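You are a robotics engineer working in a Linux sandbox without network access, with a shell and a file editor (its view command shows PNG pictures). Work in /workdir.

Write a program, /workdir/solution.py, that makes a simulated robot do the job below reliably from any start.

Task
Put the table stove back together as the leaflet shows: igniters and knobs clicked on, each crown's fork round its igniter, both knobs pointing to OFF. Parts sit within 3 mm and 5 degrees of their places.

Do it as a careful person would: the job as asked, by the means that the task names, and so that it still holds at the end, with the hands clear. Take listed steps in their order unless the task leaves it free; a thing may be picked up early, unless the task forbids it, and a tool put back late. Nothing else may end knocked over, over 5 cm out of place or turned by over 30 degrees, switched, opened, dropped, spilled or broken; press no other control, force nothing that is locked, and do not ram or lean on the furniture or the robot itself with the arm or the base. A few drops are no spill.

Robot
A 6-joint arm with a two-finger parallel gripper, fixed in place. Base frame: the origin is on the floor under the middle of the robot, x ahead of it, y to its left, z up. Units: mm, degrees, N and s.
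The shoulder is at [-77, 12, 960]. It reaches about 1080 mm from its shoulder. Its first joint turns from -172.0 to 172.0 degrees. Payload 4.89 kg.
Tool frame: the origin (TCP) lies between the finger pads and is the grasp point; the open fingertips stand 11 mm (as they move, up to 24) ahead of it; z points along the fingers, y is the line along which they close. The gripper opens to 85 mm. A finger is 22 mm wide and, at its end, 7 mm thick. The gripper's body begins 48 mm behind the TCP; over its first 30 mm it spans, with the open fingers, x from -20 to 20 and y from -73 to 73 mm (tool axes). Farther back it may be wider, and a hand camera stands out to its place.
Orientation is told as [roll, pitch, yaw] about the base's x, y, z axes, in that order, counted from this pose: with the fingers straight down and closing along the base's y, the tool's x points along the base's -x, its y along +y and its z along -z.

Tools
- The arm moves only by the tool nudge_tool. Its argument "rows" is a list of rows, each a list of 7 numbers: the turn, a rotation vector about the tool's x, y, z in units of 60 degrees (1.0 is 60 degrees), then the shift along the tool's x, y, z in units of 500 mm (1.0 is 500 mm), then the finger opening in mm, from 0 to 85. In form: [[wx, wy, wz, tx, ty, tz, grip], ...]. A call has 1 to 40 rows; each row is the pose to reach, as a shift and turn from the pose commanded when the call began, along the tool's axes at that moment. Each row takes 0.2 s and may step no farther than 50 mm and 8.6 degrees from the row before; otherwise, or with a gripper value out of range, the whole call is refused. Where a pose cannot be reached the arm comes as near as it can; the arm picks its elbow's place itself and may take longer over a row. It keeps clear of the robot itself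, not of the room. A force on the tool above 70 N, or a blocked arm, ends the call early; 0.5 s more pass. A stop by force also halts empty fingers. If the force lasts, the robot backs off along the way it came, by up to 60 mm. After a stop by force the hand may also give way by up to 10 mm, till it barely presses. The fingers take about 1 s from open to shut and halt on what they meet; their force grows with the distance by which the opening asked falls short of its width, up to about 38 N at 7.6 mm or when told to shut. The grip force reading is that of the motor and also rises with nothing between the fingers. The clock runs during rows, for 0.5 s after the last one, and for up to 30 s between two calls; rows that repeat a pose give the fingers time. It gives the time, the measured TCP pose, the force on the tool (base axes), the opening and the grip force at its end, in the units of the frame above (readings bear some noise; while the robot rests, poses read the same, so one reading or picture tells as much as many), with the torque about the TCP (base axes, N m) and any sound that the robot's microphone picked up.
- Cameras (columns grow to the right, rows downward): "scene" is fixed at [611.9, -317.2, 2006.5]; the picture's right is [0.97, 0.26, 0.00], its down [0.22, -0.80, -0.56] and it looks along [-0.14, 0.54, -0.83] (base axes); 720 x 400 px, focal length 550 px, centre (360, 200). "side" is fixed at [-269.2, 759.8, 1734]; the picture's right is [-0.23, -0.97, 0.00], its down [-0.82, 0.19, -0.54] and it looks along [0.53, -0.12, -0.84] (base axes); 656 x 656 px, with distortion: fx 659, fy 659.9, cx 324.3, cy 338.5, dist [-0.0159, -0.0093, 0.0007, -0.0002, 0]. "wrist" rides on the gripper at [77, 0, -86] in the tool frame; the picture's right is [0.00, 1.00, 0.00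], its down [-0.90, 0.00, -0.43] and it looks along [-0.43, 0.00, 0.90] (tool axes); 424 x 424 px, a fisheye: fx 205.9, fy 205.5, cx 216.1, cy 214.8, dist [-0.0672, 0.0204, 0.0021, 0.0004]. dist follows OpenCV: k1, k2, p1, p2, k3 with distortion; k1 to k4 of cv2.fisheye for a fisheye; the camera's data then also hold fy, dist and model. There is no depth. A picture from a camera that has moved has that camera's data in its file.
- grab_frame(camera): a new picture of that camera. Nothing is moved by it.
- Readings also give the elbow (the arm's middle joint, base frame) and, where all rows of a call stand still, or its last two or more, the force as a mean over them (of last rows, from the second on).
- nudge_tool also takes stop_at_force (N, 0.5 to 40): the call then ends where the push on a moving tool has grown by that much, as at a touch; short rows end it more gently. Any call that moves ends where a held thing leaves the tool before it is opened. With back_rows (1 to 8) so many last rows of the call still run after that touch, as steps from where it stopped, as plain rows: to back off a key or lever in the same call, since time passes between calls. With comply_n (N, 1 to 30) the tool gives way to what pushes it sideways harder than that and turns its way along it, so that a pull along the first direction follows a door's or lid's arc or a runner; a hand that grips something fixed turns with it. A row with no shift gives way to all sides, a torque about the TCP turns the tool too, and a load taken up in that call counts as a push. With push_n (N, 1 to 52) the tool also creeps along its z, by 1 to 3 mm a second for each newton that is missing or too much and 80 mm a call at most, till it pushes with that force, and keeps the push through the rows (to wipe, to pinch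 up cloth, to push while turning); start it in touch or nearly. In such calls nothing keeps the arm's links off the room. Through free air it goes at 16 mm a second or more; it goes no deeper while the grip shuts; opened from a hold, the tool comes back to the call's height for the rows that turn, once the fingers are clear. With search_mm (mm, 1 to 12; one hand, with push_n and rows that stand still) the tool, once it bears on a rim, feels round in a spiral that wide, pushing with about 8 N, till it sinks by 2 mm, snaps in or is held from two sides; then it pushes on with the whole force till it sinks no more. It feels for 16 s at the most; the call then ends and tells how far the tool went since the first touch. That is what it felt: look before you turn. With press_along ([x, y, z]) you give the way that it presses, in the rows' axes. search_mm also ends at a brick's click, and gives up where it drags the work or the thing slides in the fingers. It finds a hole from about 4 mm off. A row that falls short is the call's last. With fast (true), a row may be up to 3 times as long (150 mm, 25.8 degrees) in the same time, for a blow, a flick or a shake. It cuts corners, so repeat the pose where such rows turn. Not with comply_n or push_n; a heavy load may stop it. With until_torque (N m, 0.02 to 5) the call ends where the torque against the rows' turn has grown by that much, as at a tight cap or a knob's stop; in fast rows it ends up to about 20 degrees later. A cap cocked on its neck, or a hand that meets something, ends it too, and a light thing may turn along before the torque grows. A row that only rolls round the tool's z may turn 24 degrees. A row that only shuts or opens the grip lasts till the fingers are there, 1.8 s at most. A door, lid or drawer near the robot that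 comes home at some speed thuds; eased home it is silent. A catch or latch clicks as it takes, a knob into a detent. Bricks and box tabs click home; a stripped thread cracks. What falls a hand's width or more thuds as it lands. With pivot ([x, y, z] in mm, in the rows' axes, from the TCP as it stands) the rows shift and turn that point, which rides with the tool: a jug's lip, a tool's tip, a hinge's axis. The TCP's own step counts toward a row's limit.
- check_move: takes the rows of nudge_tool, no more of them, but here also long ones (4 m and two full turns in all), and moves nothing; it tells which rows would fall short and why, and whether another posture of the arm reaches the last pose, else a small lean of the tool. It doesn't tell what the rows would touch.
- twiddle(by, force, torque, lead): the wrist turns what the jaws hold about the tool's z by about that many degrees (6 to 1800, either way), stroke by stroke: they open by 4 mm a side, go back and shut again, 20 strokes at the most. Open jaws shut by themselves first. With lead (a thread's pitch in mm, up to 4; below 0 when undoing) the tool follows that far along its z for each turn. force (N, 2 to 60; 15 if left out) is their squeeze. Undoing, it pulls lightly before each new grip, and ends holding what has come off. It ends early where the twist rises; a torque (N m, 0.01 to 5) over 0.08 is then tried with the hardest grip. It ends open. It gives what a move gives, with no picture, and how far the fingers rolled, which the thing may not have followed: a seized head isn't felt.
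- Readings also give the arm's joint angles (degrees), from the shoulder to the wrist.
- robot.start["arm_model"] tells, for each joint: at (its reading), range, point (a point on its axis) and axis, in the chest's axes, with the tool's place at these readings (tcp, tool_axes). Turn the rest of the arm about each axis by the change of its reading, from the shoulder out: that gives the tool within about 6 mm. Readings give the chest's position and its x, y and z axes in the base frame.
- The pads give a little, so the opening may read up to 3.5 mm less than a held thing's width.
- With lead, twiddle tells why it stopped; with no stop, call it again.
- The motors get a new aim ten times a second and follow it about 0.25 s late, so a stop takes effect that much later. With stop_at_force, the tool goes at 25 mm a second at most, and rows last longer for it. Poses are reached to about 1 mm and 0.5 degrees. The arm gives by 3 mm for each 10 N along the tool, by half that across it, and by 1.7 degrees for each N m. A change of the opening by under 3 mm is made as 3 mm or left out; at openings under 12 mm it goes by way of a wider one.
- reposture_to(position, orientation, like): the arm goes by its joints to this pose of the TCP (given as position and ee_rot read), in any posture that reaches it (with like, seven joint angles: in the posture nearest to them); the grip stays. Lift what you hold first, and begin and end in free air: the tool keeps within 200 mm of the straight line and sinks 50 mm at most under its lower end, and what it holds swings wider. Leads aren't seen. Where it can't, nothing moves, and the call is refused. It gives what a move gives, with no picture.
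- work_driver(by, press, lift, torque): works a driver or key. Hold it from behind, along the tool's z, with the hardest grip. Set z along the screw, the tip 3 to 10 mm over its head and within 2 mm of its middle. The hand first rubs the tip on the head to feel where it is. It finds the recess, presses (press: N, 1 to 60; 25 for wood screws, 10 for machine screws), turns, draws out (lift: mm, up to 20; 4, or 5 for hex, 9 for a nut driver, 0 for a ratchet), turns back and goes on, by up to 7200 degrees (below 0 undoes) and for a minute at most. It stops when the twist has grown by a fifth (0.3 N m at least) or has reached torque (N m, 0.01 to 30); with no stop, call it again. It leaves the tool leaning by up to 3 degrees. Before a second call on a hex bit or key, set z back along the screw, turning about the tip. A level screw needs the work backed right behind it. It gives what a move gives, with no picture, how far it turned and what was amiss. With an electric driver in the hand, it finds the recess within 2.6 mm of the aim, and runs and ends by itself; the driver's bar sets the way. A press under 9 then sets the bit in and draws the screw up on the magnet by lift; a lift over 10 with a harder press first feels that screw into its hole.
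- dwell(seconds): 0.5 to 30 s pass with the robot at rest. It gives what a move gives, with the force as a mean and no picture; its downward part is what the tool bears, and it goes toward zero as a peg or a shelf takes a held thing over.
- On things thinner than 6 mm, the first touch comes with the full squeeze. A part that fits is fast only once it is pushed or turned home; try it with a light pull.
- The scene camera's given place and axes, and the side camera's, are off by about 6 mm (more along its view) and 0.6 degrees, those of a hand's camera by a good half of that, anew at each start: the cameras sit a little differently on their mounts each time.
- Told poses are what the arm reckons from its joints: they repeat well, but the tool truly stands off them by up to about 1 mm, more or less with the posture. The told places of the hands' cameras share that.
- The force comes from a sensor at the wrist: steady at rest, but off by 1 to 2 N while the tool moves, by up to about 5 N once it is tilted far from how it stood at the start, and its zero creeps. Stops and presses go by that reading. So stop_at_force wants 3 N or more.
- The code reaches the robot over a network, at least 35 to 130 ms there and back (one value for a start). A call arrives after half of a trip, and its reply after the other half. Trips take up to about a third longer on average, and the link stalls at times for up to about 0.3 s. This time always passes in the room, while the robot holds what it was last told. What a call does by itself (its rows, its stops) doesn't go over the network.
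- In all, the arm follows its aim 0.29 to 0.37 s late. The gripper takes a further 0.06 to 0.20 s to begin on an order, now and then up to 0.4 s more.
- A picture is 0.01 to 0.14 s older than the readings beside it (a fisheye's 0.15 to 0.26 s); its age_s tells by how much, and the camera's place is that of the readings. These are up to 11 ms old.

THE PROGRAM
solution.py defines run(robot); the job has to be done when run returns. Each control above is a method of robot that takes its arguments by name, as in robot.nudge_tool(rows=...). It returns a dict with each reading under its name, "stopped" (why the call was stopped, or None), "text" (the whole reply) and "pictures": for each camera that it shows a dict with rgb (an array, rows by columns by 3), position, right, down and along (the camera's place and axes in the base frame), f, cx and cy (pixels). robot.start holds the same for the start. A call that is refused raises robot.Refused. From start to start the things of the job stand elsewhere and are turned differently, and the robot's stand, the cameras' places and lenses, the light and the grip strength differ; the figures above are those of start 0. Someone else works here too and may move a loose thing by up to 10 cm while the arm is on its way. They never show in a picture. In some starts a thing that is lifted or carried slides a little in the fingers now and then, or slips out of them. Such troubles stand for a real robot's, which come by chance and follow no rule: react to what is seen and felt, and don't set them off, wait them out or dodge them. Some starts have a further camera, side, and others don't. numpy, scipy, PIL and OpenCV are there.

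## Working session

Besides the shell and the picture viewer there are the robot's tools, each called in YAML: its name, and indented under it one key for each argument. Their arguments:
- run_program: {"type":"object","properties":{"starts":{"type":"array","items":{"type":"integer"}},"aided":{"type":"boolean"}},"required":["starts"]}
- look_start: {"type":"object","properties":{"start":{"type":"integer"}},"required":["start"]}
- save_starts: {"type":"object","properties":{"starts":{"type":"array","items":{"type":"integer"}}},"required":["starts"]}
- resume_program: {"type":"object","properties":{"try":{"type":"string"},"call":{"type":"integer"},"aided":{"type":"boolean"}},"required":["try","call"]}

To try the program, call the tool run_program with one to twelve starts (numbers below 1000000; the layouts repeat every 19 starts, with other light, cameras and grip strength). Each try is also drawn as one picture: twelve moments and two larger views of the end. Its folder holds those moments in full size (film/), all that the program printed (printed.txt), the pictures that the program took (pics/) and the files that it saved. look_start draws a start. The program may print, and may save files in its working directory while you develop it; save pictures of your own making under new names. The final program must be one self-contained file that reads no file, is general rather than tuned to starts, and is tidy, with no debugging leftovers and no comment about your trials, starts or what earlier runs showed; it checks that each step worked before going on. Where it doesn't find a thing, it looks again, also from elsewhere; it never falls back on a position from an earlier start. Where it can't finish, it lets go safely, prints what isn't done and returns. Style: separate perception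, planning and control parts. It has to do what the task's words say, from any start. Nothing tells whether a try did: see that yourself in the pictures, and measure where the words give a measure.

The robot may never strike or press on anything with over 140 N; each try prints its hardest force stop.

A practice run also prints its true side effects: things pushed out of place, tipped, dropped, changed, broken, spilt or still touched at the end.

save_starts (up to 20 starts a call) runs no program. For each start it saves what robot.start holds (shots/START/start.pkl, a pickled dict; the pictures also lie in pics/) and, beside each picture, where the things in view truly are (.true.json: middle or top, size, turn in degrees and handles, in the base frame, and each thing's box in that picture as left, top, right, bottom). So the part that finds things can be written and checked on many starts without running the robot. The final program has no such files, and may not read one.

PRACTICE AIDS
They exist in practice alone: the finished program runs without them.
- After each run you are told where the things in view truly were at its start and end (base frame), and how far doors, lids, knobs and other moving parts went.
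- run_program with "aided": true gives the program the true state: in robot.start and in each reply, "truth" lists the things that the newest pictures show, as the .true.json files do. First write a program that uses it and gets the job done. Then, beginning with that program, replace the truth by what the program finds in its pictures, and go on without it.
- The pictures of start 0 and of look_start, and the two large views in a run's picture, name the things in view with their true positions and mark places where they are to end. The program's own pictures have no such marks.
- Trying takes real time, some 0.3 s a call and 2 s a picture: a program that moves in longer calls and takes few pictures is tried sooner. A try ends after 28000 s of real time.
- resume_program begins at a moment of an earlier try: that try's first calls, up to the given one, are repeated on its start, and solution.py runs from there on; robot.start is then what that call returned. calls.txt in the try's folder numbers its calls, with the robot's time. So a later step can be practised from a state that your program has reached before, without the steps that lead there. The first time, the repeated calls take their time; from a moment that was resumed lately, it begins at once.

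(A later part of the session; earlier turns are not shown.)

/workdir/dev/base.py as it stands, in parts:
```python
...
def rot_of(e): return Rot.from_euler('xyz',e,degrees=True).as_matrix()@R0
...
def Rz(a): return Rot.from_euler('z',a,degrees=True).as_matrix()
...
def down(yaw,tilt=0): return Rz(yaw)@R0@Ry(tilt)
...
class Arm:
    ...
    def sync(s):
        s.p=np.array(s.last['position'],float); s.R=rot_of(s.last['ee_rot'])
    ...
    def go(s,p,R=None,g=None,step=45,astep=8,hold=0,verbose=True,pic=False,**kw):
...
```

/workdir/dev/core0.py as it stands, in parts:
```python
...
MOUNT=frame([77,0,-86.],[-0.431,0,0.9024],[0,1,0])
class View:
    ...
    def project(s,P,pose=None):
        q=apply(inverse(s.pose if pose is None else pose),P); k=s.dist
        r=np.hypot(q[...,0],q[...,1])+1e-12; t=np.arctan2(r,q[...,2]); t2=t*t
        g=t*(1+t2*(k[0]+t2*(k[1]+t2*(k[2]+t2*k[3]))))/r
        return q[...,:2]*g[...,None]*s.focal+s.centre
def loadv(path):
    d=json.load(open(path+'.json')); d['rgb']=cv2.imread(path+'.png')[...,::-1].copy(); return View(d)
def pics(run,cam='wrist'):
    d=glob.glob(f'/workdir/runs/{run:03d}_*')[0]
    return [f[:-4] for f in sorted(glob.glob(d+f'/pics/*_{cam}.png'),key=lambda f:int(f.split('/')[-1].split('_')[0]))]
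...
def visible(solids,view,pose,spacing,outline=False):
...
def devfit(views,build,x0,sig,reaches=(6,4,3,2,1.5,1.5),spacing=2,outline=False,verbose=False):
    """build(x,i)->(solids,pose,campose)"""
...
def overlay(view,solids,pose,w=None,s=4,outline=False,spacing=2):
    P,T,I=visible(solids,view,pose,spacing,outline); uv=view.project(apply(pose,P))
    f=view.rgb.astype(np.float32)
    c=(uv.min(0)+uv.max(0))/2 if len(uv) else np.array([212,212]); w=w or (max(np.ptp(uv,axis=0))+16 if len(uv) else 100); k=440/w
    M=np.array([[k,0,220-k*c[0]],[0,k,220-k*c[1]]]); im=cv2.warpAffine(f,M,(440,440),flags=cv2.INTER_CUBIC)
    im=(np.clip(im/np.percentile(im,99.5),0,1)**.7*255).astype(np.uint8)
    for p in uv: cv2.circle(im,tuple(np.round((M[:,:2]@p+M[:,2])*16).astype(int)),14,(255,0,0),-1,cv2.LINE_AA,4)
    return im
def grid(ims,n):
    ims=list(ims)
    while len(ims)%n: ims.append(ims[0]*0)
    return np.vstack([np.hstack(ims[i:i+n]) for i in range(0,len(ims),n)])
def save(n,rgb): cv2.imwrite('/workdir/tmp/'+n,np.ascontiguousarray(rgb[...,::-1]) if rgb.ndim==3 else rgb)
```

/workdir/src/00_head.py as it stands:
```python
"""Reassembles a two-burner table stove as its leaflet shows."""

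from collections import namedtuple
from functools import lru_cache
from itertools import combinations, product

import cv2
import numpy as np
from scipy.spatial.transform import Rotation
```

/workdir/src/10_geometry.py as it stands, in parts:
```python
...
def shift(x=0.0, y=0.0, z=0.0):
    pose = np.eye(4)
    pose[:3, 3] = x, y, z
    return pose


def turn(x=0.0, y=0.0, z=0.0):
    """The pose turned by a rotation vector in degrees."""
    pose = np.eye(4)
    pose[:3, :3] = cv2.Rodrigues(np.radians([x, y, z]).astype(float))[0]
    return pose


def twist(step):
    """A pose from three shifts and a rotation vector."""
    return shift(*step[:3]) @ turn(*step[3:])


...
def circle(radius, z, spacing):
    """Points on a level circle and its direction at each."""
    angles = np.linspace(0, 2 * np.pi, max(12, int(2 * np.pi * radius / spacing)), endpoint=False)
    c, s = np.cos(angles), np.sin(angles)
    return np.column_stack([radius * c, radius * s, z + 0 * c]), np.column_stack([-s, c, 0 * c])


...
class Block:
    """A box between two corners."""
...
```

run_program:
  starts: [0]
  aided: true

```text
start 0: the program ran to its end; ended at 74 s after 68 calls; force stops 0; side effects: none; picture: runs/005_start0/film.png
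truly, at the start (base frame, mm): table stove middle [317.0, 543.0, 778.0], turned -45.0 degrees; drip ring middle [-26.0, 780.0, 754.0], turned -45.0 degrees; mixer tube middle [106.0, 676.0, 761.0], turned 9.0 degrees; large burner crown middle [134.0, 742.0, 758.0], turned -45.0 degrees; large burner cap middle [230.0, 838.0, 756.0], turned -45.0 degrees; pan support middle [96.0, 902.0, 777.0], turned -45.0 degrees; drip ring middle [578.0, 191.0, 754.0], turned -128.0 degrees; mixer tube middle [465.0, 310.0, 761.0], turned -45.0 degrees; small burner crown middle [514.0, 359.0, 758.0], turned -45.0 degrees; small burner cap middle [644.0, 410.0, 756.0], turned 135.0 degrees; pan support middle [741.0, 309.0, 776.0], turned -56.0 degrees; igniter middle [151.0, 822.0, 753.0], turned 41.0 degrees; stove knob middle [12.0, 637.0, 761.0], turned 21.0 degrees; igniter middle [562.0, 438.0, 753.0], turned -52.0 degrees; stove knob middle [345.0, 286.0, 753.0], turned -41.0 degrees; grey drying board middle [73.0, 808.0, 748.0], turned -45.0 degrees
truly, at the end (base frame, mm): table stove middle [317.0, 543.0, 778.0], turned -45.0 degrees; drip ring middle [-26.0, 780.0, 754.0], turned -45.0 degrees; mixer tube middle [106.0, 676.0, 761.0], turned 9.0 degrees; large burner crown middle [134.0, 742.0, 758.0], turned -45.0 degrees; large burner cap middle [230.0, 838.0, 756.0], turned -45.0 degrees; pan support middle [96.0, 902.0, 777.0], turned -45.0 degrees; drip ring middle [578.0, 191.0, 754.0], turned -128.0 degrees; mixer tube middle [465.0, 310.0, 761.0], turned -45.0 degrees; small burner crown middle [514.0, 359.0, 758.0], turned -45.0 degrees; small burner cap middle [644.0, 410.0, 756.0], turned 135.0 degrees; pan support middle [741.0, 309.0, 776.0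], turned -56.0 degrees; igniter middle [151.0, 822.0, 753.0], turned 41.0 degrees; stove knob middle [12.0, 637.0, 761.0], turned 21.0 degrees; igniter middle [562.0, 438.0, 753.0], turned -52.0 degrees; stove knob middle [345.0, 286.0, 753.0], turned -41.0 degrees; blue drying board middle [582.0, 299.0, 748.0], turned -45.0 degrees
s the last pose from here)', 'would fall short': 'row 2 (row 2: joint 3 at its end (1 is at the shoulder); short by 561.0 mm and 0.0 degrees; no clear posture reaches the last pose from here)', 'truth': [{'name': 'table stove', 'centre': [317.0, 543.0, 778.0], 'size': [404.0, 254.0, 77.0], 'yaw': -45.0, 'tilt': 0, 'foot_top_z': [740.0, 817.0]}, {'name': 'drip ring', 'centre': [-26.0, 780.0, 754.0], 'size': [132.0, 132.0, 12.0], 'yaw': -45.0, 'tilt': 0, 'foot_top_z': [748.0, 760.0]}, {'name': 'mixer tube', 'centre': [106.0, 676.0, 761.0], 'size': [24.0, 24.0, 26.0], 'yaw': 9.0, 'tilt': 0, 'foot_top_z': [748.0, 774.0]}, {'name': 'large burner crown', 'centre': [134.0, 742.0, 758.0], 'size': [58.0, 70.0, 21.0], 'yaw': -45.0, 'tilt': 0, 'foot_top_z': [748.0, 769.0]}, {'name': 'large burner cap', 'centre': [230.0, 838.0, 756.0], 'size': [58.0, 58.0, 16.0], 'yaw': -45.0, 'tilt': 0, 'foot_top_z': [748.0, 763.0]}, {'name': 'pan support', 'centre': [96.0, 902.0, 777.0], 'size': [150.0, 150.0, 58.0], 'yaw': -45.0, 'tilt': 0, 'foot_top_z': [748.0, 806.0]}, {'name': 'drip ring', 'centre': [578.0, 191.0, 754.0], 'size': [132.0, 132.0, 12.0], 'yaw': -128.0, 'tilt': 0, 'foot_top_z': [748.0, 760.0]}, {'name': 'mixer tube', 'centre': [465.0, 310.0, 761.0], 'size': [24.0, 24.0, 26.0], 'yaw': -45.0, 'tilt': 0, 'foot_top_z': [748.0, 774.0]}, {'name': 'small burner crown', 'centre': [514.0, 359.0, 758.0], 'size': [46.0, 64.0, 21.0], 'yaw': -45.0, 'tilt': 0, 'foot_top_z':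 [748.0, 769.0]}, {'name': 'small burner cap', 'centre': [644.0, 410.0, 756.0], 'size': [46.0, 46.0, 16.0], 'yaw': 135.0, 'tilt': 0, 'foot_top_z': [748.0, 763.0]}, {'name': 'pan support', 'centre': [741.0, 309.0, 776.0], 'size': [150.0, 150.0, 58.0], 'yaw': -56.0, 'tilt': 4, 'foot_top_z': [740.0, 812.0]}, {'name': 'igniter', 'centre': [151.0, 822.0, 753.0], 'size': [11.0, 11.0, 29.0], 'yaw': 41.0, 'tilt': 90, 'foot_top_z': [748.0, 759.0]}, {'name': 'stove knob', 'centre': [12.0, 637.0, 761.0], 'size': [38.0, 38.0, 27.0], 'yaw': 21.0, 'tilt': 0, 'foot_top_z': [748.0, 775.0]}, {'name': 'igniter', 'centre': [562.0, 438.0, 753.0], 'size': [11.0, 11.0, 29.0], 'yaw': -52.0, 'tilt': 90, 'foot_top_z': [748.0, 759.0]}, {'name': 'stove knob', 'centre': [345.0, 286.0, 753.0], 'size': [38.0, 38.0, 27.0], 'yaw': -41.0, 'tilt': 0, 'foot_top_z': [740.0, 767.0]}, {'name': 'blue drying board', 'centre': [582.0, 299.0, 748.0], 'size': [280.0, 340.0, 16.0], 'yaw': -45.0, 'tilt': 0, 'foot_top_z': [740.0, 756.0]}], 'pictures': {}}
```

```bash
cd /workdir; cat runs/005*/printed.txt | sed 's/position: //; s/ee_rot: //; s/grip_width/w/; s/finger_force/ff/; s/| moment: [^|]*//; s/  */ /g' | cut -c1-420
```

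```text
GO [256.5 482.7 861. ] [ 0. 0. 45.] 85 {} -> t: 2.5 | [257.7, 482.7, 860.5] | [0.0, 0.0, 45.0] | force: [-0.4, 0.4, -0.4] | w: 85.2 | ff: 0.1
GO [256.5 482.7 861. ] [ 0. 0. 45.] 85 {} -> t: 3.5 | [257.4, 482.8, 860.5] | [0.0, -0.1, 45.0] | force: [-0.6, -0.2, -0.3] | mean force: [-0.53, 0.07, -0.24] | w: 85.2 | ff: 0.1
GO [256.5 482.7 861. ] [ 0. 0. 45.] 85 {} -> t: 4.6 | [257.4, 482.8, 860.5] | [0.0, -0.1, 45.0] | force: [-0.7, 0.3, -0.5] | mean force: [-0.56, 0.07, -0.21] | w: 85.2 | ff: 0.0
GO [256.5 482.7 861. ] [ 0. 0. 45.] 85 {} -> t: 5.7 | [257.4, 482.8, 860.5] | [0.0, -0.1, 45.0] | force: [-0.6, 0.1, -0.1] | mean force: [-0.56, 0.06, -0.23] | w: 85.2 | ff: 0.1
steps
GO [256.7 482.7 861. ] [ 0. 0. 45.] 85 {} -> t: 6.5 | [257.4, 482.8, 860.5] | [0.0, -0.1, 45.0] | force: [-0.7, 0.1, -0.5] | w: 85.2 | ff: 0.1
GO [256.9 482.7 861. ] [ 0. 0. 45.] 85 {} -> t: 7.4 | [257.4, 482.8, 860.5] | [0.0, -0.1, 45.0] | force: [-0.5, 0.1, -0.5] | w: 85.2 | ff: 0.1
GO [257.4 482.7 861. ] [ 0. 0. 45.] 85 {} -> t: 8.3 | [257.4, 482.8, 860.5] | [0.0, -0.1, 45.0] | force: [-0.4, 0.0, -0.1] | w: 85.2 | ff: 0.1
GO [256.9 482.7 861. ] [ 0. 0. 45.] 85 {} -> t: 9.1 | [257.4, 482.8, 860.5] | [0.0, -0.1, 45.0] | force: [-0.4, 0.2, -0.3] | w: 85.2 | ff: 0.0
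GO [256.7 482.7 861. ] [ 0. 0. 45.] 85 {} -> t: 10.0 | [257.4, 482.8, 860.5] | [0.0, -0.1, 45.0] | force: [-0.5, 0.4, -0.3] | w: 85.2 | ff: 0.1
GO [256.7 483. 861. ] [ 0. 0. 45.] 85 {} -> t: 10.9 | [257.4, 482.8, 860.5] | [0.0, -0.1, 45.0] | force: [-0.4, -0.1, -0.1] | w: 85.2 | ff: 0.1
GO [256.7 482.7 861. ] [ 0. 0. 45.] 85 {} -> t: 11.7 | [257.4, 482.8, 860.5] | [0.0, -0.1, 45.0] | force: [-0.6, 0.2, -0.2] | w: 85.2 | ff: 0.1
GO [256.7 482.7 860.7] [ 0. 0. 45.] 85 {} -> t: 12.6 | [257.4, 482.8, 860.5] | [0.0, -0.1, 45.0] | force: [-0.4, 0.2, -0.1] | w: 85.2 | ff: 0.0
GO [256.7 482.7 855.7] [ 0. 0. 45.] 85 {} -> t: 13.4 | [257.3, 482.9, 855.5] | [0.0, -0.1, 45.0] | force: [-0.7, 0.5, -0.1] | w: 85.2 | ff: 0.1
GO [256.7 482.7 850.7] [ 0. 0. 45.] 85 {} -> t: 14.3 | [257.4, 482.8, 850.5] | [0.0, -0.1, 45.0] | force: [-0.2, 0.4, 0.5] | w: 85.2 | ff: 0.1
GO [256.7 482.7 845.7] [ 0. 0. 45.] 85 {} -> t: 15.2 | [257.3, 482.8, 845.5] | [0.0, -0.1, 45.0] | force: [-0.6, 0.6, 0.6] | w: 85.2 | ff: 0.1
GO [256.7 482.7 860.7] [ 0. 0. 45.] 85 {} -> t: 16.1 | [257.1, 482.5, 861.2] | [0.0, -0.1, 45.0] | force: [-0.1, 0.1, -0.4] | w: 85.2 | ff: 0.0
touch
GO [256.5 482.7 833. ] [ 0. 0. 45.] 85 {} -> t: 17.7 | [257.2, 482.6, 833.3] | [0.0, -0.1, 45.0] | force: [-0.4, -0.1, 0.3] | mean force: [-0.2, 0.27, 0.16] | w: 85.2 | ff: 0.1
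GO [256.5 482.7 806. ] [ 0. 0. 45.] 85 {'stop_at_force': 4} -> t: 20.2 | [257.2, 482.9, 811.4] | [0.0, -0.1, 45.0] | force: [-0.5, 0.0, 0.5] | w: 85.2 | ff: 0.1 | stopped in row 9: the force on the tool changed by as much as was asked; the commanded pose now lies on the row's line, as far along as the tool got
GO [257.2 482.9 811.4] [ 0. -0.1 45. ] 85 {} -> t: 21.5 | [257.2, 482.9, 811.4] | [0.0, -0.1, 45.0] | force: [-0.6, 0.1, 0.7] | mean force: [-0.45, 0.01, 0.71] | w: 85.2 | ff: 0.2
GO [256.5 482.7 833. ] [ 0. 0. 45.] 70 {} -> t: 23.2 | [256.2, 482.6, 833.4] | [0.0, -0.1, 45.0] | force: [-0.5, -0.2, -0.5] | mean force: [-0.53, -0.16, -0.18] | w: 70.3 | ff: 0.1
GO [256.5 482.7 806. ] [ 0. 0. 45.] 70 {'stop_at_force': 4} -> t: 25.3 | [256.5, 483.0, 816.9] | [0.0, -0.1, 45.0] | force: [-0.8, -0.4, 0.7] | w: 70.3 | ff: 0.1 | stopped in row 8: the force on the tool changed by as much as was asked; the commanded pose now lies on the row's line, as far along as the tool got
GO [256.5 483. 816.9] [ 0. -0.1 45. ] 70 {} -> t: 26.6 | [256.5, 483.0, 816.9] | [0.0, -0.1, 45.0] | force: [-0.9, -0.3, 0.3] | mean force: [-0.77, -0.24, 0.49] | w: 70.3 | ff: 0.0
GO [256.5 482.7 833. ] [ 0. 0. 45.] 58 {} -> t: 28.2 | [256.2, 482.6, 832.5] | [0.0, -0.1, 45.0] | force: [-0.6, 0.3, -0.5] | mean force: [-0.48, 0.25, -0.24] | w: 57.6 | ff: 0.0
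GO [256.5 482.7 806. ] [ 0. 0. 45.] 58 {'stop_at_force': 4} -> t: 30.2 | [256.7, 483.0, 819.9] | [0.0, -0.1, 45.1] | force: [-0.3, 0.0, 1.0] | w: 57.6 | ff: 0.1 | stopped in row 7: the force on the tool changed by as much as was asked; the commanded pose now lies on the row's line, as far along as the tool got
GO [256.7 483. 819.9] [-0. -0.1 45.1] 58 {} -> t: 31.4 | [256.7, 483.0, 819.9] | [0.0, -0.1, 45.0] | force: [0.3, 0.5, 0.4] | mean force: [0.17, 0.39, 0.63] | w: 57.6 | ff: 0.1
GO [256.5 482.7 833. ] [ 0. 0. 45.] 46 {} -> t: 33.1 | [255.9, 481.6, 833.1] | [0.2, 0.4, 45.0] | force: [0.0, -0.1, -0.1] | mean force: [-0.38, -0.32, -0.12] | w: 45.6 | ff: 0.0
GO [256.5 482.7 806. ] [ 0. 0. 45.] 46 {'stop_at_force': 4} -> t: 34.8 | [255.8, 482.0, 822.5] | [0.2, 0.4, 45.0] | force: [-0.3, 0.3, 0.1] | w: 45.6 | ff: 0.0 | stopped in row 6: the force on the tool changed by as much as was asked; the commanded pose now lies on the row's line, as far along as the tool got
GO [255.8 482. 822.5] [ 0.2 0.4 45. ] 46 {} -> t: 36.1 | [255.8, 482.0, 822.5] | [0.2, 0.4, 45.0] | force: [-0.5, 0.1, 0.0] | mean force: [-0.39, 0.19, 0.2] | w: 45.6 | ff: 0.0
GO [256.5 482.7 833. ] [ 0. 0. 45.] 35 {} -> t: 37.8 | [256.9, 482.1, 832.7] | [0.0, -0.1, 45.0] | force: [-0.5, -0.7, -0.3] | mean force: [-0.54, -0.57, -0.22] | w: 34.8 | ff: 0.1
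GO [256.5 482.7 806. ] [ 0. 0. 45.] 35 {'stop_at_force': 4} -> t: 39.4 | [256.7, 482.6, 823.9] | [0.0, 0.0, 45.0] | force: [-0.3, -0.2, 1.3] | w: 34.8 | ff: 0.0 | stopped in row 5: the force on the tool changed by as much as was asked; the commanded pose now lies on the row's line, as far along as the tool got
GO [256.7 482.6 823.9] [ 0. 0. 45.] 35 {} -> t: 40.7 | [256.7, 482.6, 823.9] | [0.0, -0.1, 45.0] | force: [0.1, 0.1, 0.4] | mean force: [-0.23, 0.04, 0.66] | w: 34.8 | ff: 0.1
GO [256.5 482.7 833. ] [ 0. 0. 45.] 24 {} -> t: 42.4 | [256.7, 482.6, 833.3] | [0.0, -0.1, 45.0] | force: [-0.3, -0.2, -0.5] | mean force: [-0.44, -0.1, -0.4] | w: 23.5 | ff: 0.0
GO [256.5 482.7 806. ] [ 0. 0. 45.] 24 {'stop_at_force': 4} -> t: 44.0 | [256.8, 482.5, 824.9] | [0.0, 0.0, 45.0] | force: [-0.8, -0.2, 1.3] | w: 23.5 | ff: 0.1 | stopped in row 5: the force on the tool changed by as much as was asked; the commanded pose now lies on the row's line, as far along as the tool got
GO [256.8 482.5 824.9] [ 0. 0. 45.] 24 {} -> t: 45.2 | [256.8, 482.6, 824.9] | [0.0, -0.1, 45.0] | force: [-0.6, -0.2, 0.7] | mean force: [-0.42, -0.11, 0.79] | w: 23.5 | ff: 0.1
GO [256.5 482.7 833. ] [ 0. 0. 45.] 11 {} -> t: 47.0 | [256.6, 482.6, 832.8] | [0.0, -0.1, 45.0] | force: [-0.4, 0.1, -0.2] | mean force: [-0.4, 0.05, 0.02] | w: 10.8 | ff: 0.0
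GO [256.5 482.7 806. ] [ 0. 0. 45.] 11 {'stop_at_force': 4} -> t: 48.6 | [256.4, 482.4, 825.1] | [0.0, 0.0, 45.0] | force: [-0.6, -0.1, 1.4] | w: 10.8 | ff: 0.1 | stopped in row 5: the force on the tool changed by as much as was asked; the commanded pose now lies on the row's line, as far along as the tool got
GO [256.4 482.4 825.1] [ 0. 0. 45.] 11 {} -> t: 49.9 | [256.4, 482.4, 825.2] | [0.0, -0.1, 45.0] | force: [-0.4, 0.4, 0.4] | mean force: [-0.57, 0.18, 0.74] | w: 10.8 | ff: 0.1
GO [256.5 482.7 833. ] [ 0. 0. 45.] 0 {} -> t: 51.5 | [256.3, 483.5, 832.3] | [-0.4, 0.2, 45.0] | force: [0.0, 0.2, -0.1] | mean force: [-0.02, 0.04, -0.09] | w: 0.0 | ff: 30.6
GO [256.5 482.7 806. ] [ 0. 0. 45.] 0 {'stop_at_force': 4} -> t: 53.1 | [256.5, 483.3, 824.8] | [-0.4, 0.2, 45.0] | force: [0.1, 0.2, 0.7] | w: 0.0 | ff: 30.4 | stopped in row 5: the force on the tool changed by as much as was asked; the commanded pose now lies on the row's line, as far along as the tool got
GO [256.5 483.3 824.8] [-0.4 0.2 45. ] 0 {} -> t: 54.4 | [256.5, 483.3, 824.8] | [-0.4, 0.2, 45.0] | force: [-0.1, 0.3, 0.6] | mean force: [-0.12, 0.24, 0.8] | w: 0.0 | ff: 30.6
GO [256.5 482.7 861. ] [ 0. 0. 45.] 0 {} -> t: 55.2 | [256.6, 482.3, 861.4] | [0.0, -0.1, 45.0] | force: [-0.3, 0.3, -0.1] | w: 0.0 | ff: 30.5
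tilts
GO [256.5 482.7 861. ] [ -0. -45. -45.] 11 {} -> t: 58.9 | [256.6, 482.6, 861.5] | [0.3, -44.7, -45.1] | force: [1.0, -0.1, -1.6] | mean force: [0.95, -0.18, -1.51] | w: 10.8 | ff: 0.0
GO [256.5 482.7 806. ] [ -0. -45. -45.] 11 {'stop_at_force': 4} -> t: 62.5 | [256.5, 482.8, 825.9] | [0.2, -44.7, -45.0] | force: [0.6, 0.4, -0.3] | w: 10.8 | ff: 0.1 | stopped in row 14: the force on the tool changed by as much as was asked; the commanded pose now lies on the row's line, as far along as the tool got
GO [256.5 482.8 825.9] [ 0.2 -44.7 -45. ] 11 {} -> t: 63.8 | [256.5, 482.8, 825.9] | [0.3, -44.6, -45.1] | force: [0.3, 0.4, -0.9] | mean force: [0.49, 0.45, -0.66] | w: 10.8 | ff: 0.1
GO [256.5 482.7 861. ] [ 0.3 -44.6 -45.1] 11 {} -> t: 64.7 | [256.6, 482.7, 861.2] | [0.4, -44.6, -45.1] | force: [0.6, 0.1, -1.7] | w: 10.8 | ff: 0.1
GO [256.5 482.7 861. ] [ 0. 45. -45.] 11 {} -> t: 68.2 | [256.4, 482.8, 861.0] | [-0.4, 44.7, -45.6] | force: [-1.3, 1.0, 0.6] | mean force: [-1.32, 1.31, 0.88] | w: 10.8 | ff: 0.0
GO [256.5 482.7 806. ] [ 0. 45. -45.] 11 {'stop_at_force': 4} -> t: 71.8 | [256.5, 482.3, 825.6] | [-0.5, 44.7, -45.6] | force: [-0.9, 1.0, 1.3] | w: 10.8 | ff: 0.1 | stopped in row 14: the force on the tool changed by as much as was asked; the commanded pose now lies on the row's line, as far along as the tool got
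GO [256.5 482.3 825.6] [ -0.5 44.7 -45.6] 11 {} -> t: 73.1 | [256.6, 482.4, 825.6] | [-0.4, 44.7, -45.6] | force: [-1.1, 1.2, 1.3] | mean force: [-1.09, 1.11, 1.26] | w: 10.8 | ff: 0.0
GO [256.5 482.7 861. ] [ -0.4 44.7 -45.6] 11 {} -> t: 74.1 | [256.5, 482.0, 861.0] | [-0.4, 44.6, -45.6] | force: [-1.1, 1.0, 0.3] | w: 10.8 | ff: 0.0
{'stopped': None, 'text': 'would fall short: row 2 (row 2: joint 3 at its end (1 is at the shoulder); short by 561.0 mm and 0.0 degrees; no clear posture reaches the last pose from here)', 'would fall short': 'row 2 (row 2: joint 3 at its end (1 is at the shoulder); short by 561.0 mm and 0.0 degrees; no clear posture reaches the last pose from here)', 'truth': [{'name': 'table stove', 'centre': [317.0, 543.0, 778.0],
```

```bash
cd /workdir/dev; cat > m3.py <<'EOF'
from core0 import *
np.set_printoptions(precision=2,suppress=True,linewidth=150)
A=[loadv(f) for f in pics(5)[1:]]
ws=[85.2,70.3,57.6,45.6,34.8,23.5,10.8,0]
tip=lambda w:24.5-57+np.sqrt(57**2-((w-11)/2)**2)
mount=MOUNT@twist([2.09,1.25,5.2,0,-.04,-.18])
ims=[]
for v,w in zip(A,ws):
    v.pose=mount; v.usable[:]=True
    S=[Block([-11,s*w/2,tip(w)],[11,s*(w/2+7),tip(w)-37.5]) for s in (-1,1)]
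    P,T,I=visible(S,v,np.eye(4),2); uv=v.project(P)
    im=(np.clip(v.rgb/np.percentile(v.rgb,99),0,1)**.55*255).astype(np.uint8)[190:410,36:396]
    im=cv2.resize(im,None,fx=2,fy=2,interpolation=cv2.INTER_CUBIC)
    for p in uv: cv2.circle(im,tuple(np.round(((p-[36,190])*2+.5)*16).astype(int)),10,(255,0,0),-1,cv2.LINE_AA,4)
    ims.append(im)
save('a.png',grid([ims[i] for i in (0,2,3,5,6,7)],2))
EOF
python3 m3.py
```

```text
(no output)
```

View /workdir/tmp/a.png

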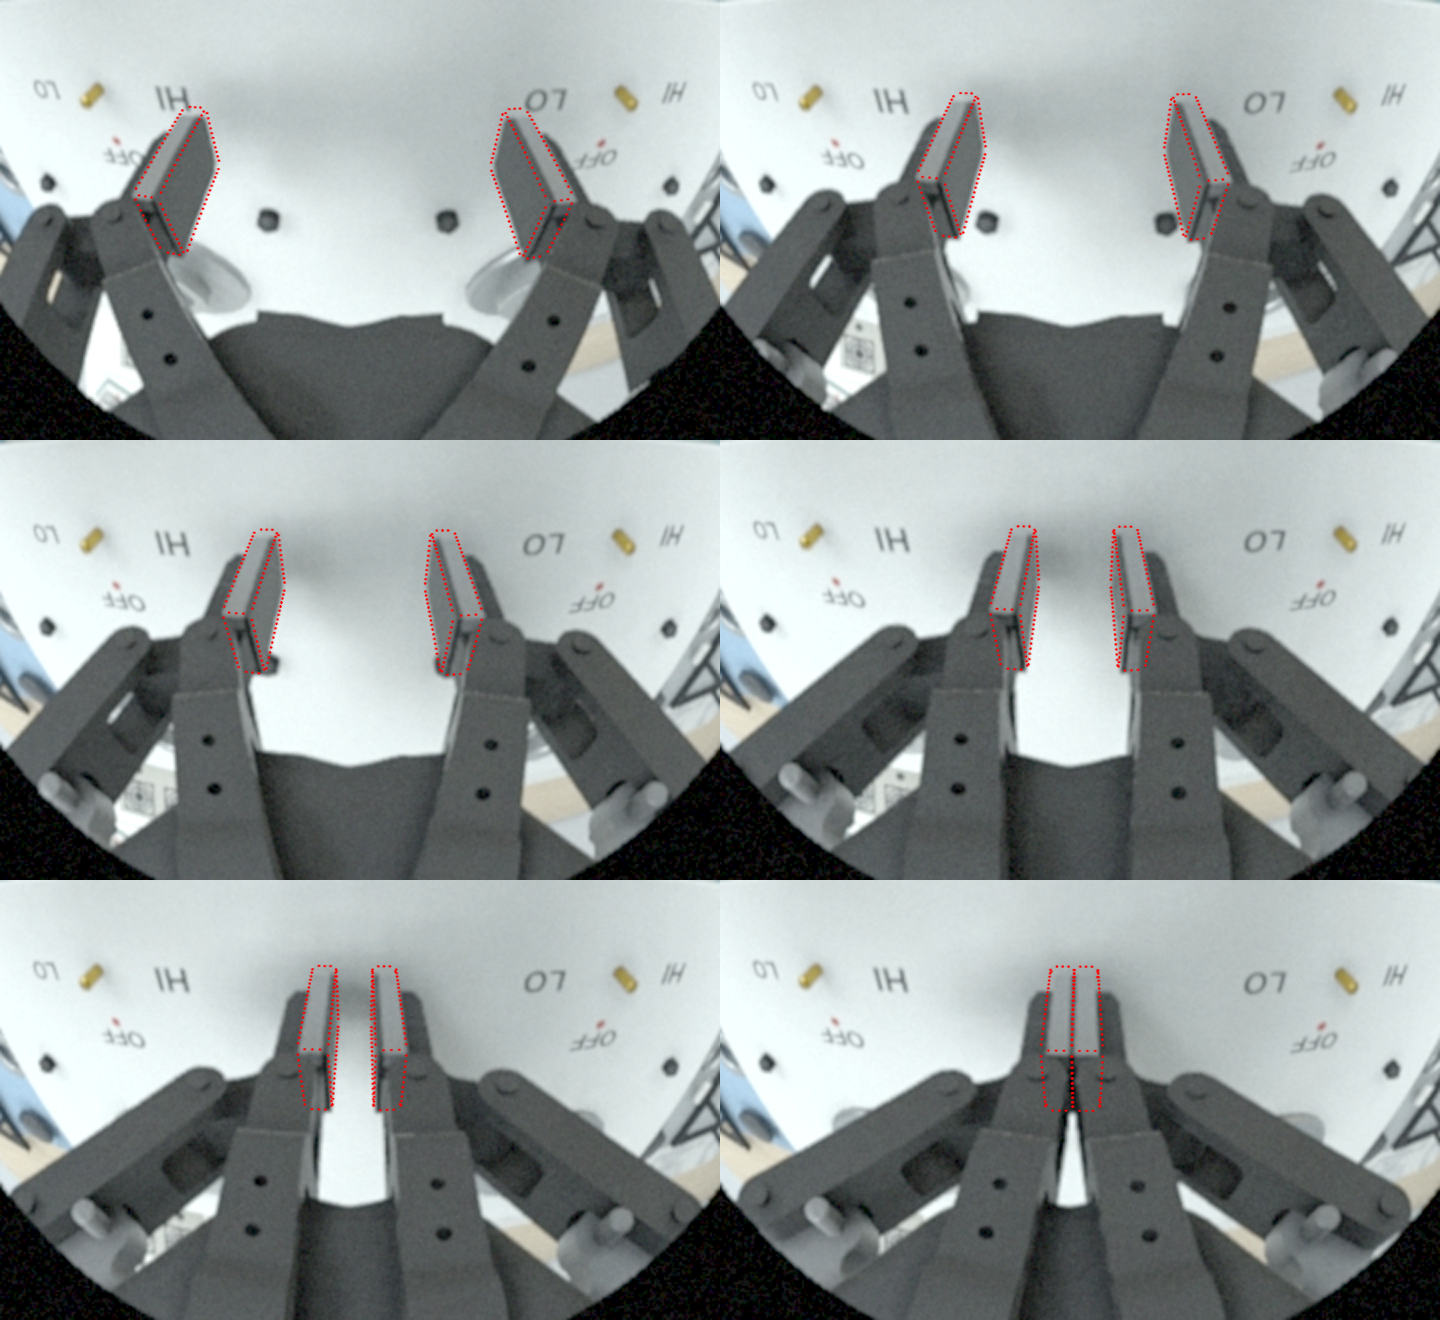

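```bash
cd /workdir/dev; cat > m4.py <<'EOF'
from core0 import *
np.set_printoptions(precision=2,suppress=True,linewidth=150)
A=[loadv(f) for f in pics(5)[1:8]]
ws=[85.2,70.3,57.6,45.6,34.8,23.5,10.8]
tip=lambda w:24.5-57+np.sqrt(57**2-((w-11)/2)**2)
m0=MOUNT@twist([2.09,1.25,6.75,0,-.04,-.18]); print(m0[:3,3])
for v in A: v.usable[:]=True
G=dict(hw=11,dt=-1.5,th=6.5,ln=37,dw=0)
def fingers(g,w): return [Block([-g['hw'],s*(w/2+g['dw']),tip(w)+g['dt']],[g['hw'],s*(w/2+g['th']),tip(w)+g['dt']-g['ln']],spacing=1) for s in (-1,1)]
for sig in ([.01,.01,.01,.01,.01,.01],[3,3,.01,.01,.01,.01],[3,3,.01,.5,.5,.5]):
    x,s,rms=devfit(A,lambda x,i:(fingers(dict(zip(G,x[6:])),ws[i]),np.eye(4),shift(*x[:3])@m0@turn(*x[3:6])),[0]*6+list(G.values()),sig+[2]*5,reaches=(4,3,2,2,1.5,1.5))
    print(x,rms)
g=dict(zip(G,x[6:]))
for i,v in enumerate(A):
    y,s,r=devfit([v],lambda y,_:(fingers(g,ws[i]),shift(*y),shift(*x[:3])@m0@turn(*x[3:6])),[0]*3,[3]*3,reaches=(2,1.5)); print(y,r)
save('a.png',grid([overlay(A[i],fingers(g,ws[i])[:1],np.eye(4)) for i in (0,3,6)],3))
EOF
python3 m4.py
```

```text
[ 72.96   2.09 -80.45]
[ 0.   -0.02 -0.    0.   -0.03  0.01 10.64 -0.64  6.91 37.04  0.12] 0.21690572221858057
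[ 0.14 -0.11 -0.    0.    0.   -0.   10.65 -0.51  6.97 37.05  0.17] 0.21231197996420043
[-0.25 -0.47 -0.    0.33  0.16 -0.08 10.59 -0.12  7.02 37.06  0.15] 0.20791919974753068
[0.05 0.03 0.12] 0.1869686410097135
[0.01 0.02 0.06] 0.16919154391385482
[ 0.13  0.   -0.13] 0.17693239130072294
[ 0.   -0.   -0.08] 0.17117629039435522
[-0.28 -0.02  0.28] 0.1835927781851164
[ 0.13 -0.01 -0.29] 0.21244369078382175
[-0.89 -0.05  0.78] 0.2623452292356544
```

View /workdir/tmp/a.png

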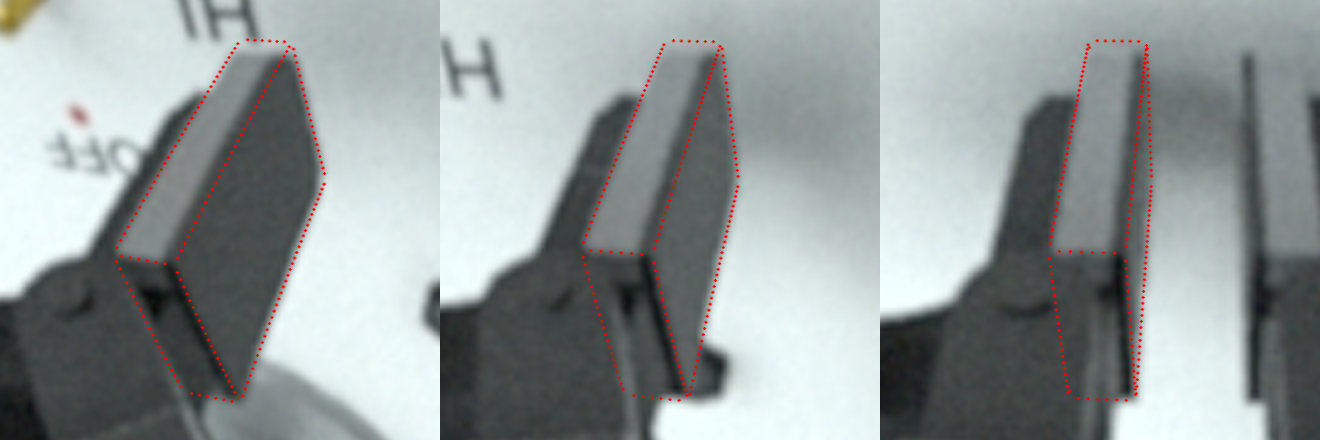

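```bash
cd /workdir; cat > dev/e4.py <<'EOF'
def run(robot):
    a=Arm(robot); np.set_printoptions(precision=2,suppress=True)
    S=Rz(-45); o=np.array([316.6,542.8,801.])
    W=lambda x,y,z:o+S@[x,y,z]
    rng=np.random.default_rng(0)
    def err(p,R): return np.r_[np.array(a.last['position'])-p,Rot.from_matrix(rot_of(a.last['ee_rot'])@R.T).as_rotvec(degrees=True)]
    for k in range(12):
        p=W(rng.uniform(-300,300),rng.uniform(-80,30),90); R=down(rng.uniform(0,90))
        a.sync(); a.go(p+[0,0,20],R,verbose=False); print(k,'first',err(p+[0,0,20],R))
        mode=k%3
        if mode==0:
            a.go(p,R,verbose=False,step=5); print('  down',err(p,R))
            for i in range(4):
                a.sync(); a.go(p,R,verbose=False); print('  corr',err(p,R))
        if mode==1:
            for i in range(5):
                a.sync(); q=p+[0,0,16-4*i]; a.go(q,R,verbose=False,step=4); print('  step',err(q,R))
        if mode==2:
            for i in range(5):
                a.sync(); q=p+[0,0,18-2*i]; a.go(q,R,verbose=False,step=4,hold=1); print('  step2',err(q,R))
        a.sync(); q=a.p+[0,0,-20]; a.go(q,verbose=False,step=2,stop_at_force=4); print('  guarded',err(q,a.R))
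EOF
cat dev/base.py dev/e4.py > solution.py
```

```text
(no output)
```

run_program:
  starts: [0]

```text
start 0: the program ran to its end; ended at 120 s after 84 calls; force stops 0; side effects: none; picture: runs/006_start0/film.png
truly, at the start (base frame, mm): table stove middle [317.0, 543.0, 778.0], turned -45.0 degrees; drip ring middle [-26.0, 780.0, 754.0], turned -45.0 degrees; mixer tube middle [106.0, 676.0, 761.0], turned 9.0 degrees; large burner crown middle [134.0, 742.0, 758.0], turned -45.0 degrees; large burner cap middle [230.0, 838.0, 756.0], turned -45.0 degrees; pan support middle [96.0, 902.0, 777.0], turned -45.0 degrees; drip ring middle [578.0, 191.0, 754.0], turned -128.0 degrees; mixer tube middle [465.0, 310.0, 761.0], turned -45.0 degrees; small burner crown middle [514.0, 359.0, 758.0], turned -45.0 degrees; small burner cap middle [644.0, 410.0, 756.0], turned 135.0 degrees; pan support middle [741.0, 309.0, 776.0], turned -56.0 degrees; igniter middle [151.0, 822.0, 753.0], turned 41.0 degrees; stove knob middle [12.0, 637.0, 761.0], turned 21.0 degrees; igniter middle [562.0, 438.0, 753.0], turned -52.0 degrees; stove knob middle [345.0, 286.0, 753.0], turned -41.0 degrees; grey drying board middle [73.0, 808.0, 748.0], turned -45.0 degrees
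truly, at the end (base frame, mm): table stove middle [317.0, 543.0, 778.0], turned -45.0 degrees; drip ring middle [-26.0, 780.0, 754.0], turned -45.0 degrees; mixer tube middle [106.0, 676.0, 761.0], turned 9.0 degrees; large burner crown middle [134.0, 742.0, 758.0], turned -45.0 degrees; large burner cap middle [230.0, 838.0, 756.0], turned -45.0 degrees; pan support middle [96.0, 902.0, 777.0], turned -45.0 degrees; drip ring middle [578.0, 191.0, 754.0], turned -128.0 degrees; mixer tube middle [465.0, 310.0, 761.0], turned -45.0 degrees; small burner crown middle [514.0, 359.0, 758.0], turned -45.0 degrees; small burner cap middle [644.0, 410.0, 756.0], turned 135.0 degrees; pan support middle [741.0, 309.0, 776.0], turned -56.0 degrees; igniter middle [151.0, 822.0, 753.0], turned 41.0 degrees; stove knob middle [12.0, 637.0, 761.0], turned 21.0 degrees; igniter middle [562.0, 438.0, 753.0], turned -52.0 degrees; stove knob middle [345.0, 286.0, 753.0], turned -41.0 degrees; blue drying board middle [582.0, 299.0, 748.0], turned -45.0 degrees
irst [-0.08  0.39  0.2  -0.34 -0.5  -0.27]
  step [ 0.02  0.09 -0.2   0.03  0.31 -0.17]
  step [ 0.12  0.29 -0.5   0.14 -0.17  0.33]
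  step [ 0.22  0.49  0.7   0.03  0.31 -0.17]
  step [-0.08 -1.01 -0.3   0.14 -0.17 -0.17]
  step [-0.28  0.09  0.5  -0.35 -0.28  0.33]
  guarded [-0.3  0.  -0.2  0.   0.   0. ]
5 first [0.54 0.52 1.7  0.11 0.43 0.17]
  step2 [ 0.64  0.32 -0.7   0.22 -0.06 -0.33]
  step2 [-0.56  0.22  0.4  -0.2  -0.23  0.17]
  step2 [ 0.84 -0.58  0.5   0.22 -0.06 -0.33]
  step2 [-0.76  0.32 -0.7  -0.27 -0.16  0.17]
  step2 [ 0.74 -0.48  0.3   0.11  0.43  0.17]
  guarded [0.3 0.4 0.3 0.  0.  0. ]
6 first [-1.03 -0.58 -0.4  -0.09 -0.2  -0.15]
  down [-0.93 -0.28  0.2  -0.09 -0.2  -0.15]
  corr [ 0.17 -0.08 -0.1  -0.09 -0.2  -0.15]
  corr [ 0.07 -0.08 -0.1   0.28  0.41  0.35]
  corr [-0.03  0.02 -0.1   0.01 -0.2  -0.15]
  corr [-0.13  0.02 -0.1   0.01 -0.2  -0.15]
  guarded [-0.6  0.1 -0.3 -0.1 -0.  -0. ]
7 first [ 0.11  0.1  -0.2  -0.26  0.16  0.25]
  step [ 0.21 -0.3   0.9   0.3   0.29 -0.25]
  step [ 0.21 -0.3  -0.3  -0.02 -0.22  0.25]
  step [ 0.01  0.8   0.   -0.02 -0.22 -0.15]
  step [ 0.01 -0.7  -0.4  -0.15  0.33 -0.25]
  step [-0.39  0.1   0.6  -0.02 -0.22  0.35]
  guarded [ 0.   0.5 -0.4  0.   0.   0. ]
8 first [ 0.17 -0.92 -0.3   0.2  -0.   -0.05]
  step2 [-0.53  0.88 -0.5  -0.   -0.1  -0.15]
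  step2 [ 0.17 -1.02  0.3  -0.1   0.4   0.35]
  step2 [-0.13  0.38 -0.1  -0.   -0.1  -0.15]
  step2 [-0.23 -0.02  0.1  -0.   -0.1  -0.15]
  step2 [-0.23  0.08  0.1  -0.   -0.1  -0.15]
  guarded [1.  0.6 0.3 0.  0.  0. ]
9 first [ 0.14 -0.25 -0.8   0.07  0.31  0.06]
  down [ 0.14 -0.05 -0.7  -0.07  0.27  0.06]
  corr [ 0.14 -0.05 -0.5   0.07 -0.27  0.06]
  corr [ 0.14 -0.05  0.4  -0.03  0.14  0.06]
  corr [-0.06  0.55 -0.6  -0.03  0.14  0.06]
  corr [ 0.04 -0.25  0.8   0.07 -0.27  0.06]
  guarded [-0.6 -0.3 -0.7  0.   0.   0. ]
10 first [-0.53  0.77  0.7  -0.14  0.17  0.04]
  step [ 1.07 -0.53 -0.2   0.04 -0.2   0.14]
  step [-0.03  0.27  0.2  -0.06  0.29 -0.36]
  step [-0.03  0.17 -0.2   0.04 -0.2   0.14]
  step [-0.13  0.47 -0.2   0.04 -0.2   0.14]
  step [ 0.17 -0.63  0.3  -0.06  0.29 -0.36]
  guarded [0.1 0.3 0.  0.  0.  0. ]
11 first [-0.56 -0.42 -0.2   0.04  0.14  0.18]
  step2 [ 0.54 -0.02  0.7  -0.05  0.09  0.08]
  step2 [-0.26 -0.12 -0.1   0.1  -0.4   0.08]
  step2 [-0.26 -0.22 -0.3  -0.05  0.09  0.08]
  step2 [ 0.64  1.18  0.   -0.05  0.09 -0.42]
  step2 [-0.66 -0.12 -0.4  -0.05  0.09  0.08]
  guarded [ 0.   -0.1   0.9   0.05 -0.09 -0.  ]
```

```bash
cd /workdir; cat runs/006*/printed.txt
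```

```text
0 first [ 0.78 -0.11 -0.4  -0.01  0.1  -0.09]
  down [-0.32 -0.01  0.4   0.1   0.01 -0.09]
  corr [ 0.88  0.19 -0.4   0.1   0.01 -0.09]
  corr [-0.22 -0.01  0.6   0.11 -0.09 -0.09]
  corr [-0.02 -0.01 -0.4  -0.39 -0.13  0.41]
  corr [-0.12 -0.01 -0.3   0.1   0.01 -0.09]
  guarded [-0.1  0.1  0.4  0.   0.   0. ]
1 first [ 1.33 -0.21  0.7   0.1  -0.01 -0.15]
  step [-0.07  0.49  0.1   0.1  -0.01 -0.15]
  step [-1.07 -0.61 -0.4  -0.03  0.51  0.35]
  step [-0.37  0.59  0.5  -0.42 -0.14 -0.15]
  step [ 1.13 -0.21 -0.2   0.1  -0.01 -0.15]
  step [-0.27  0.49 -0.7   0.1  -0.01 -0.15]
  guarded [-0.1 -0.2  0.4  0.   0.   0. ]
2 first [1.69 0.97 0.5  0.21 0.09 0.47]
  step2 [-0.21 -0.13  0.4   0.14  0.01 -0.03]
  step2 [-0.41 -0.03 -0.7  -0.41 -0.17 -0.03]
  step2 [ 0.49  0.07  0.5   0.14  0.01 -0.03]
  step2 [-0.41 -0.23 -0.4   0.14  0.01 -0.03]
  step2 [ 0.69  0.17  0.7   0.14  0.01 -0.03]
  guarded [-0.1  0.  -0.3  0.   0.   0. ]
3 first [-0.38 -0.    1.   -0.3   0.1  -0.05]
  down [-0.38  0.2   0.5  -0.4  -0.    0.05]
  corr [-0.38  0.2   0.6   0.1   0.1   0.05]
  corr [ 0.62 -0.3  -0.7   0.1  -0.2   0.05]
  corr [-0.38  0.2   0.4   0.1   0.1   0.05]
  corr [ 0.62  0.5  -0.4  -0.    0.2   0.05]
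  guarded [-0.3 -0.6 -0.1  0.   0.   0. ]
4 first [-0.08  0.39  0.2  -0.34 -0.5  -0.27]
  step [ 0.02  0.09 -0.2   0.03  0.31 -0.17]
  step [ 0.12  0.29 -0.5   0.14 -0.17  0.33]
  step [ 0.22  0.49  0.7   0.03  0.31 -0.17]
  step [-0.08 -1.01 -0.3   0.14 -0.17 -0.17]
  step [-0.28  0.09  0.5  -0.35 -0.28  0.33]
  guarded [-0.3  0.  -0.2  0.   0.   0. ]
5 first [0.54 0.52 1.7  0.11 0.43 0.17]
  step2 [ 0.64  0.32 -0.7   0.22 -0.06 -0.33]
  step2 [-0.56  0.22  0.4  -0.2  -0.23  0.17]
  step2 [ 0.84 -0.58  0.5   0.22 -0.06 -0.33]
  step2 [-0.76  0.32 -0.7  -0.27 -0.16  0.17]
  step2 [ 0.74 -0.48  0.3   0.11  0.43  0.17]
  guarded [0.3 0.4 0.3 0.  0.  0. ]
6 first [-1.03 -0.58 -0.4  -0.09 -0.2  -0.15]
  down [-0.93 -0.28  0.2  -0.09 -0.2  -0.15]
  corr [ 0.17 -0.08 -0.1  -0.09 -0.2  -0.15]
  corr [ 0.07 -0.08 -0.1   0.28  0.41  0.35]
  corr [-0.03  0.02 -0.1   0.01 -0.2  -0.15]
  corr [-0.13  0.02 -0.1   0.01 -0.2  -0.15]
  guarded [-0.6  0.1 -0.3 -0.1 -0.  -0. ]
7 first [ 0.11  0.1  -0.2  -0.26  0.16  0.25]
  step [ 0.21 -0.3   0.9   0.3   0.29 -0.25]
  step [ 0.21 -0.3  -0.3  -0.02 -0.22  0.25]
  step [ 0.01  0.8   0.   -0.02 -0.22 -0.15]
  step [ 0.01 -0.7  -0.4  -0.15  0.33 -0.25]
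  step [-0.39  0.1   0.6  -0.02 -0.22  0.35]
  guarded [ 0.   0.5 -0.4  0.   0.   0. ]
8 first [ 0.17 -0.92 -0.3   0.2  -0.   -0.05]
  step2 [-0.53  0.88 -0.5  -0.   -0.1  -0.15]
  step2 [ 0.17 -1.02  0.3  -0.1   0.4   0.35]
  step2 [-0.13  0.38 -0.1  -0.   -0.1  -0.15]
  step2 [-0.23 -0.02  0.1  -0.   -0.1  -0.15]
  step2 [-0.23  0.08  0.1  -0.   -0.1  -0.15]
  guarded [1.  0.6 0.3 0.  0.  0. ]
9 first [ 0.14 -0.25 -0.8   0.07  0.31  0.06]
  down [ 0.14 -0.05 -0.7  -0.07  0.27  0.06]
  corr [ 0.14 -0.05 -0.5   0.07 -0.27  0.06]
  corr [ 0.14 -0.05  0.4  -0.03  0.14  0.06]
  corr [-0.06  0.55 -0.6  -0.03  0.14  0.06]
  corr [ 0.04 -0.25  0.8   0.07 -0.27  0.06]
  guarded [-0.6 -0.3 -0.7  0.   0.   0. ]
10 first [-0.53  0.77  0.7  -0.14  0.17  0.04]
  step [ 1.07 -0.53 -0.2   0.04 -0.2   0.14]
  step [-0.03  0.27  0.2  -0.06  0.29 -0.36]
  step [-0.03  0.17 -0.2   0.04 -0.2   0.14]
  step [-0.13  0.47 -0.2   0.04 -0.2   0.14]
  step [ 0.17 -0.63  0.3  -0.06  0.29 -0.36]
  guarded [0.1 0.3 0.  0.  0.  0. ]
11 first [-0.56 -0.42 -0.2   0.04  0.14  0.18]
  step2 [ 0.54 -0.02  0.7  -0.05  0.09  0.08]
  step2 [-0.26 -0.12 -0.1   0.1  -0.4   0.08]
  step2 [-0.26 -0.22 -0.3  -0.05  0.09  0.08]
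  step2 [ 0.64  1.18  0.   -0.05  0.09 -0.42]
  step2 [-0.66 -0.12 -0.4  -0.05  0.09  0.08]
  guarded [ 0.   -0.1   0.9   0.05 -0.09 -0.  ]
```

```bash
cd /workdir; cat > dev/e4.py <<'EOF'
def run(robot):
    a=Arm(robot); np.set_printoptions(precision=2,suppress=True)
    a.go([300,450,900],down(30),hold=3,verbose=False); a.sync(); p0,R0_=a.p.copy(),a.R.copy()
    def rel(r): return np.r_[R0_.T@(np.array(r['position'])-p0),Rot.from_matrix(R0_.T@rot_of(r['ee_rot'])).as_rotvec(degrees=True)]
    def step(t=(0,0,0),w=(0,0,0),n=3,**kw):
        r=robot.nudge_tool(rows=[[x/60 for x in w]+[x/500 for x in t]+[85]]*n,**kw); return rel(r)
    print('x',[round(float(step((.2,0,0))[0]),1) for i in range(14)])
    print('xb',[round(float(step((-.2,0,0))[0]),1) for i in range(14)])
    print('y',[step((0,.3,0))[:3].round(1).tolist() for i in range(8)])
    print('wx',[step(w=(.15,0,0)).round(1).tolist() for i in range(8)])
    print('wb',step(w=(-1.2,0,0)))
    for d in (1,1,-1,-1,1.4,1.4,-1.4,-1.4,2.5,2.5,-2.5,-2.5): print('d',d,step((d,0,0)))
    for i in range(4):
        print('pivot',step(w=(0,0,1),pivot=[0,15,0]),step(w=(0,0,-1)))
    for i in range(4): print('guard',step((.3,0,0),n=1,stop_at_force=4))
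    for i in range(4): print('guardz',step((.3,0,3),n=1,stop_at_force=4))
    for i in range(4): print('comply',step((.3,0,0),n=2,comply_n=5))
EOF
cat dev/base.py dev/e4.py > solution.py
```

```text
(no output)
```

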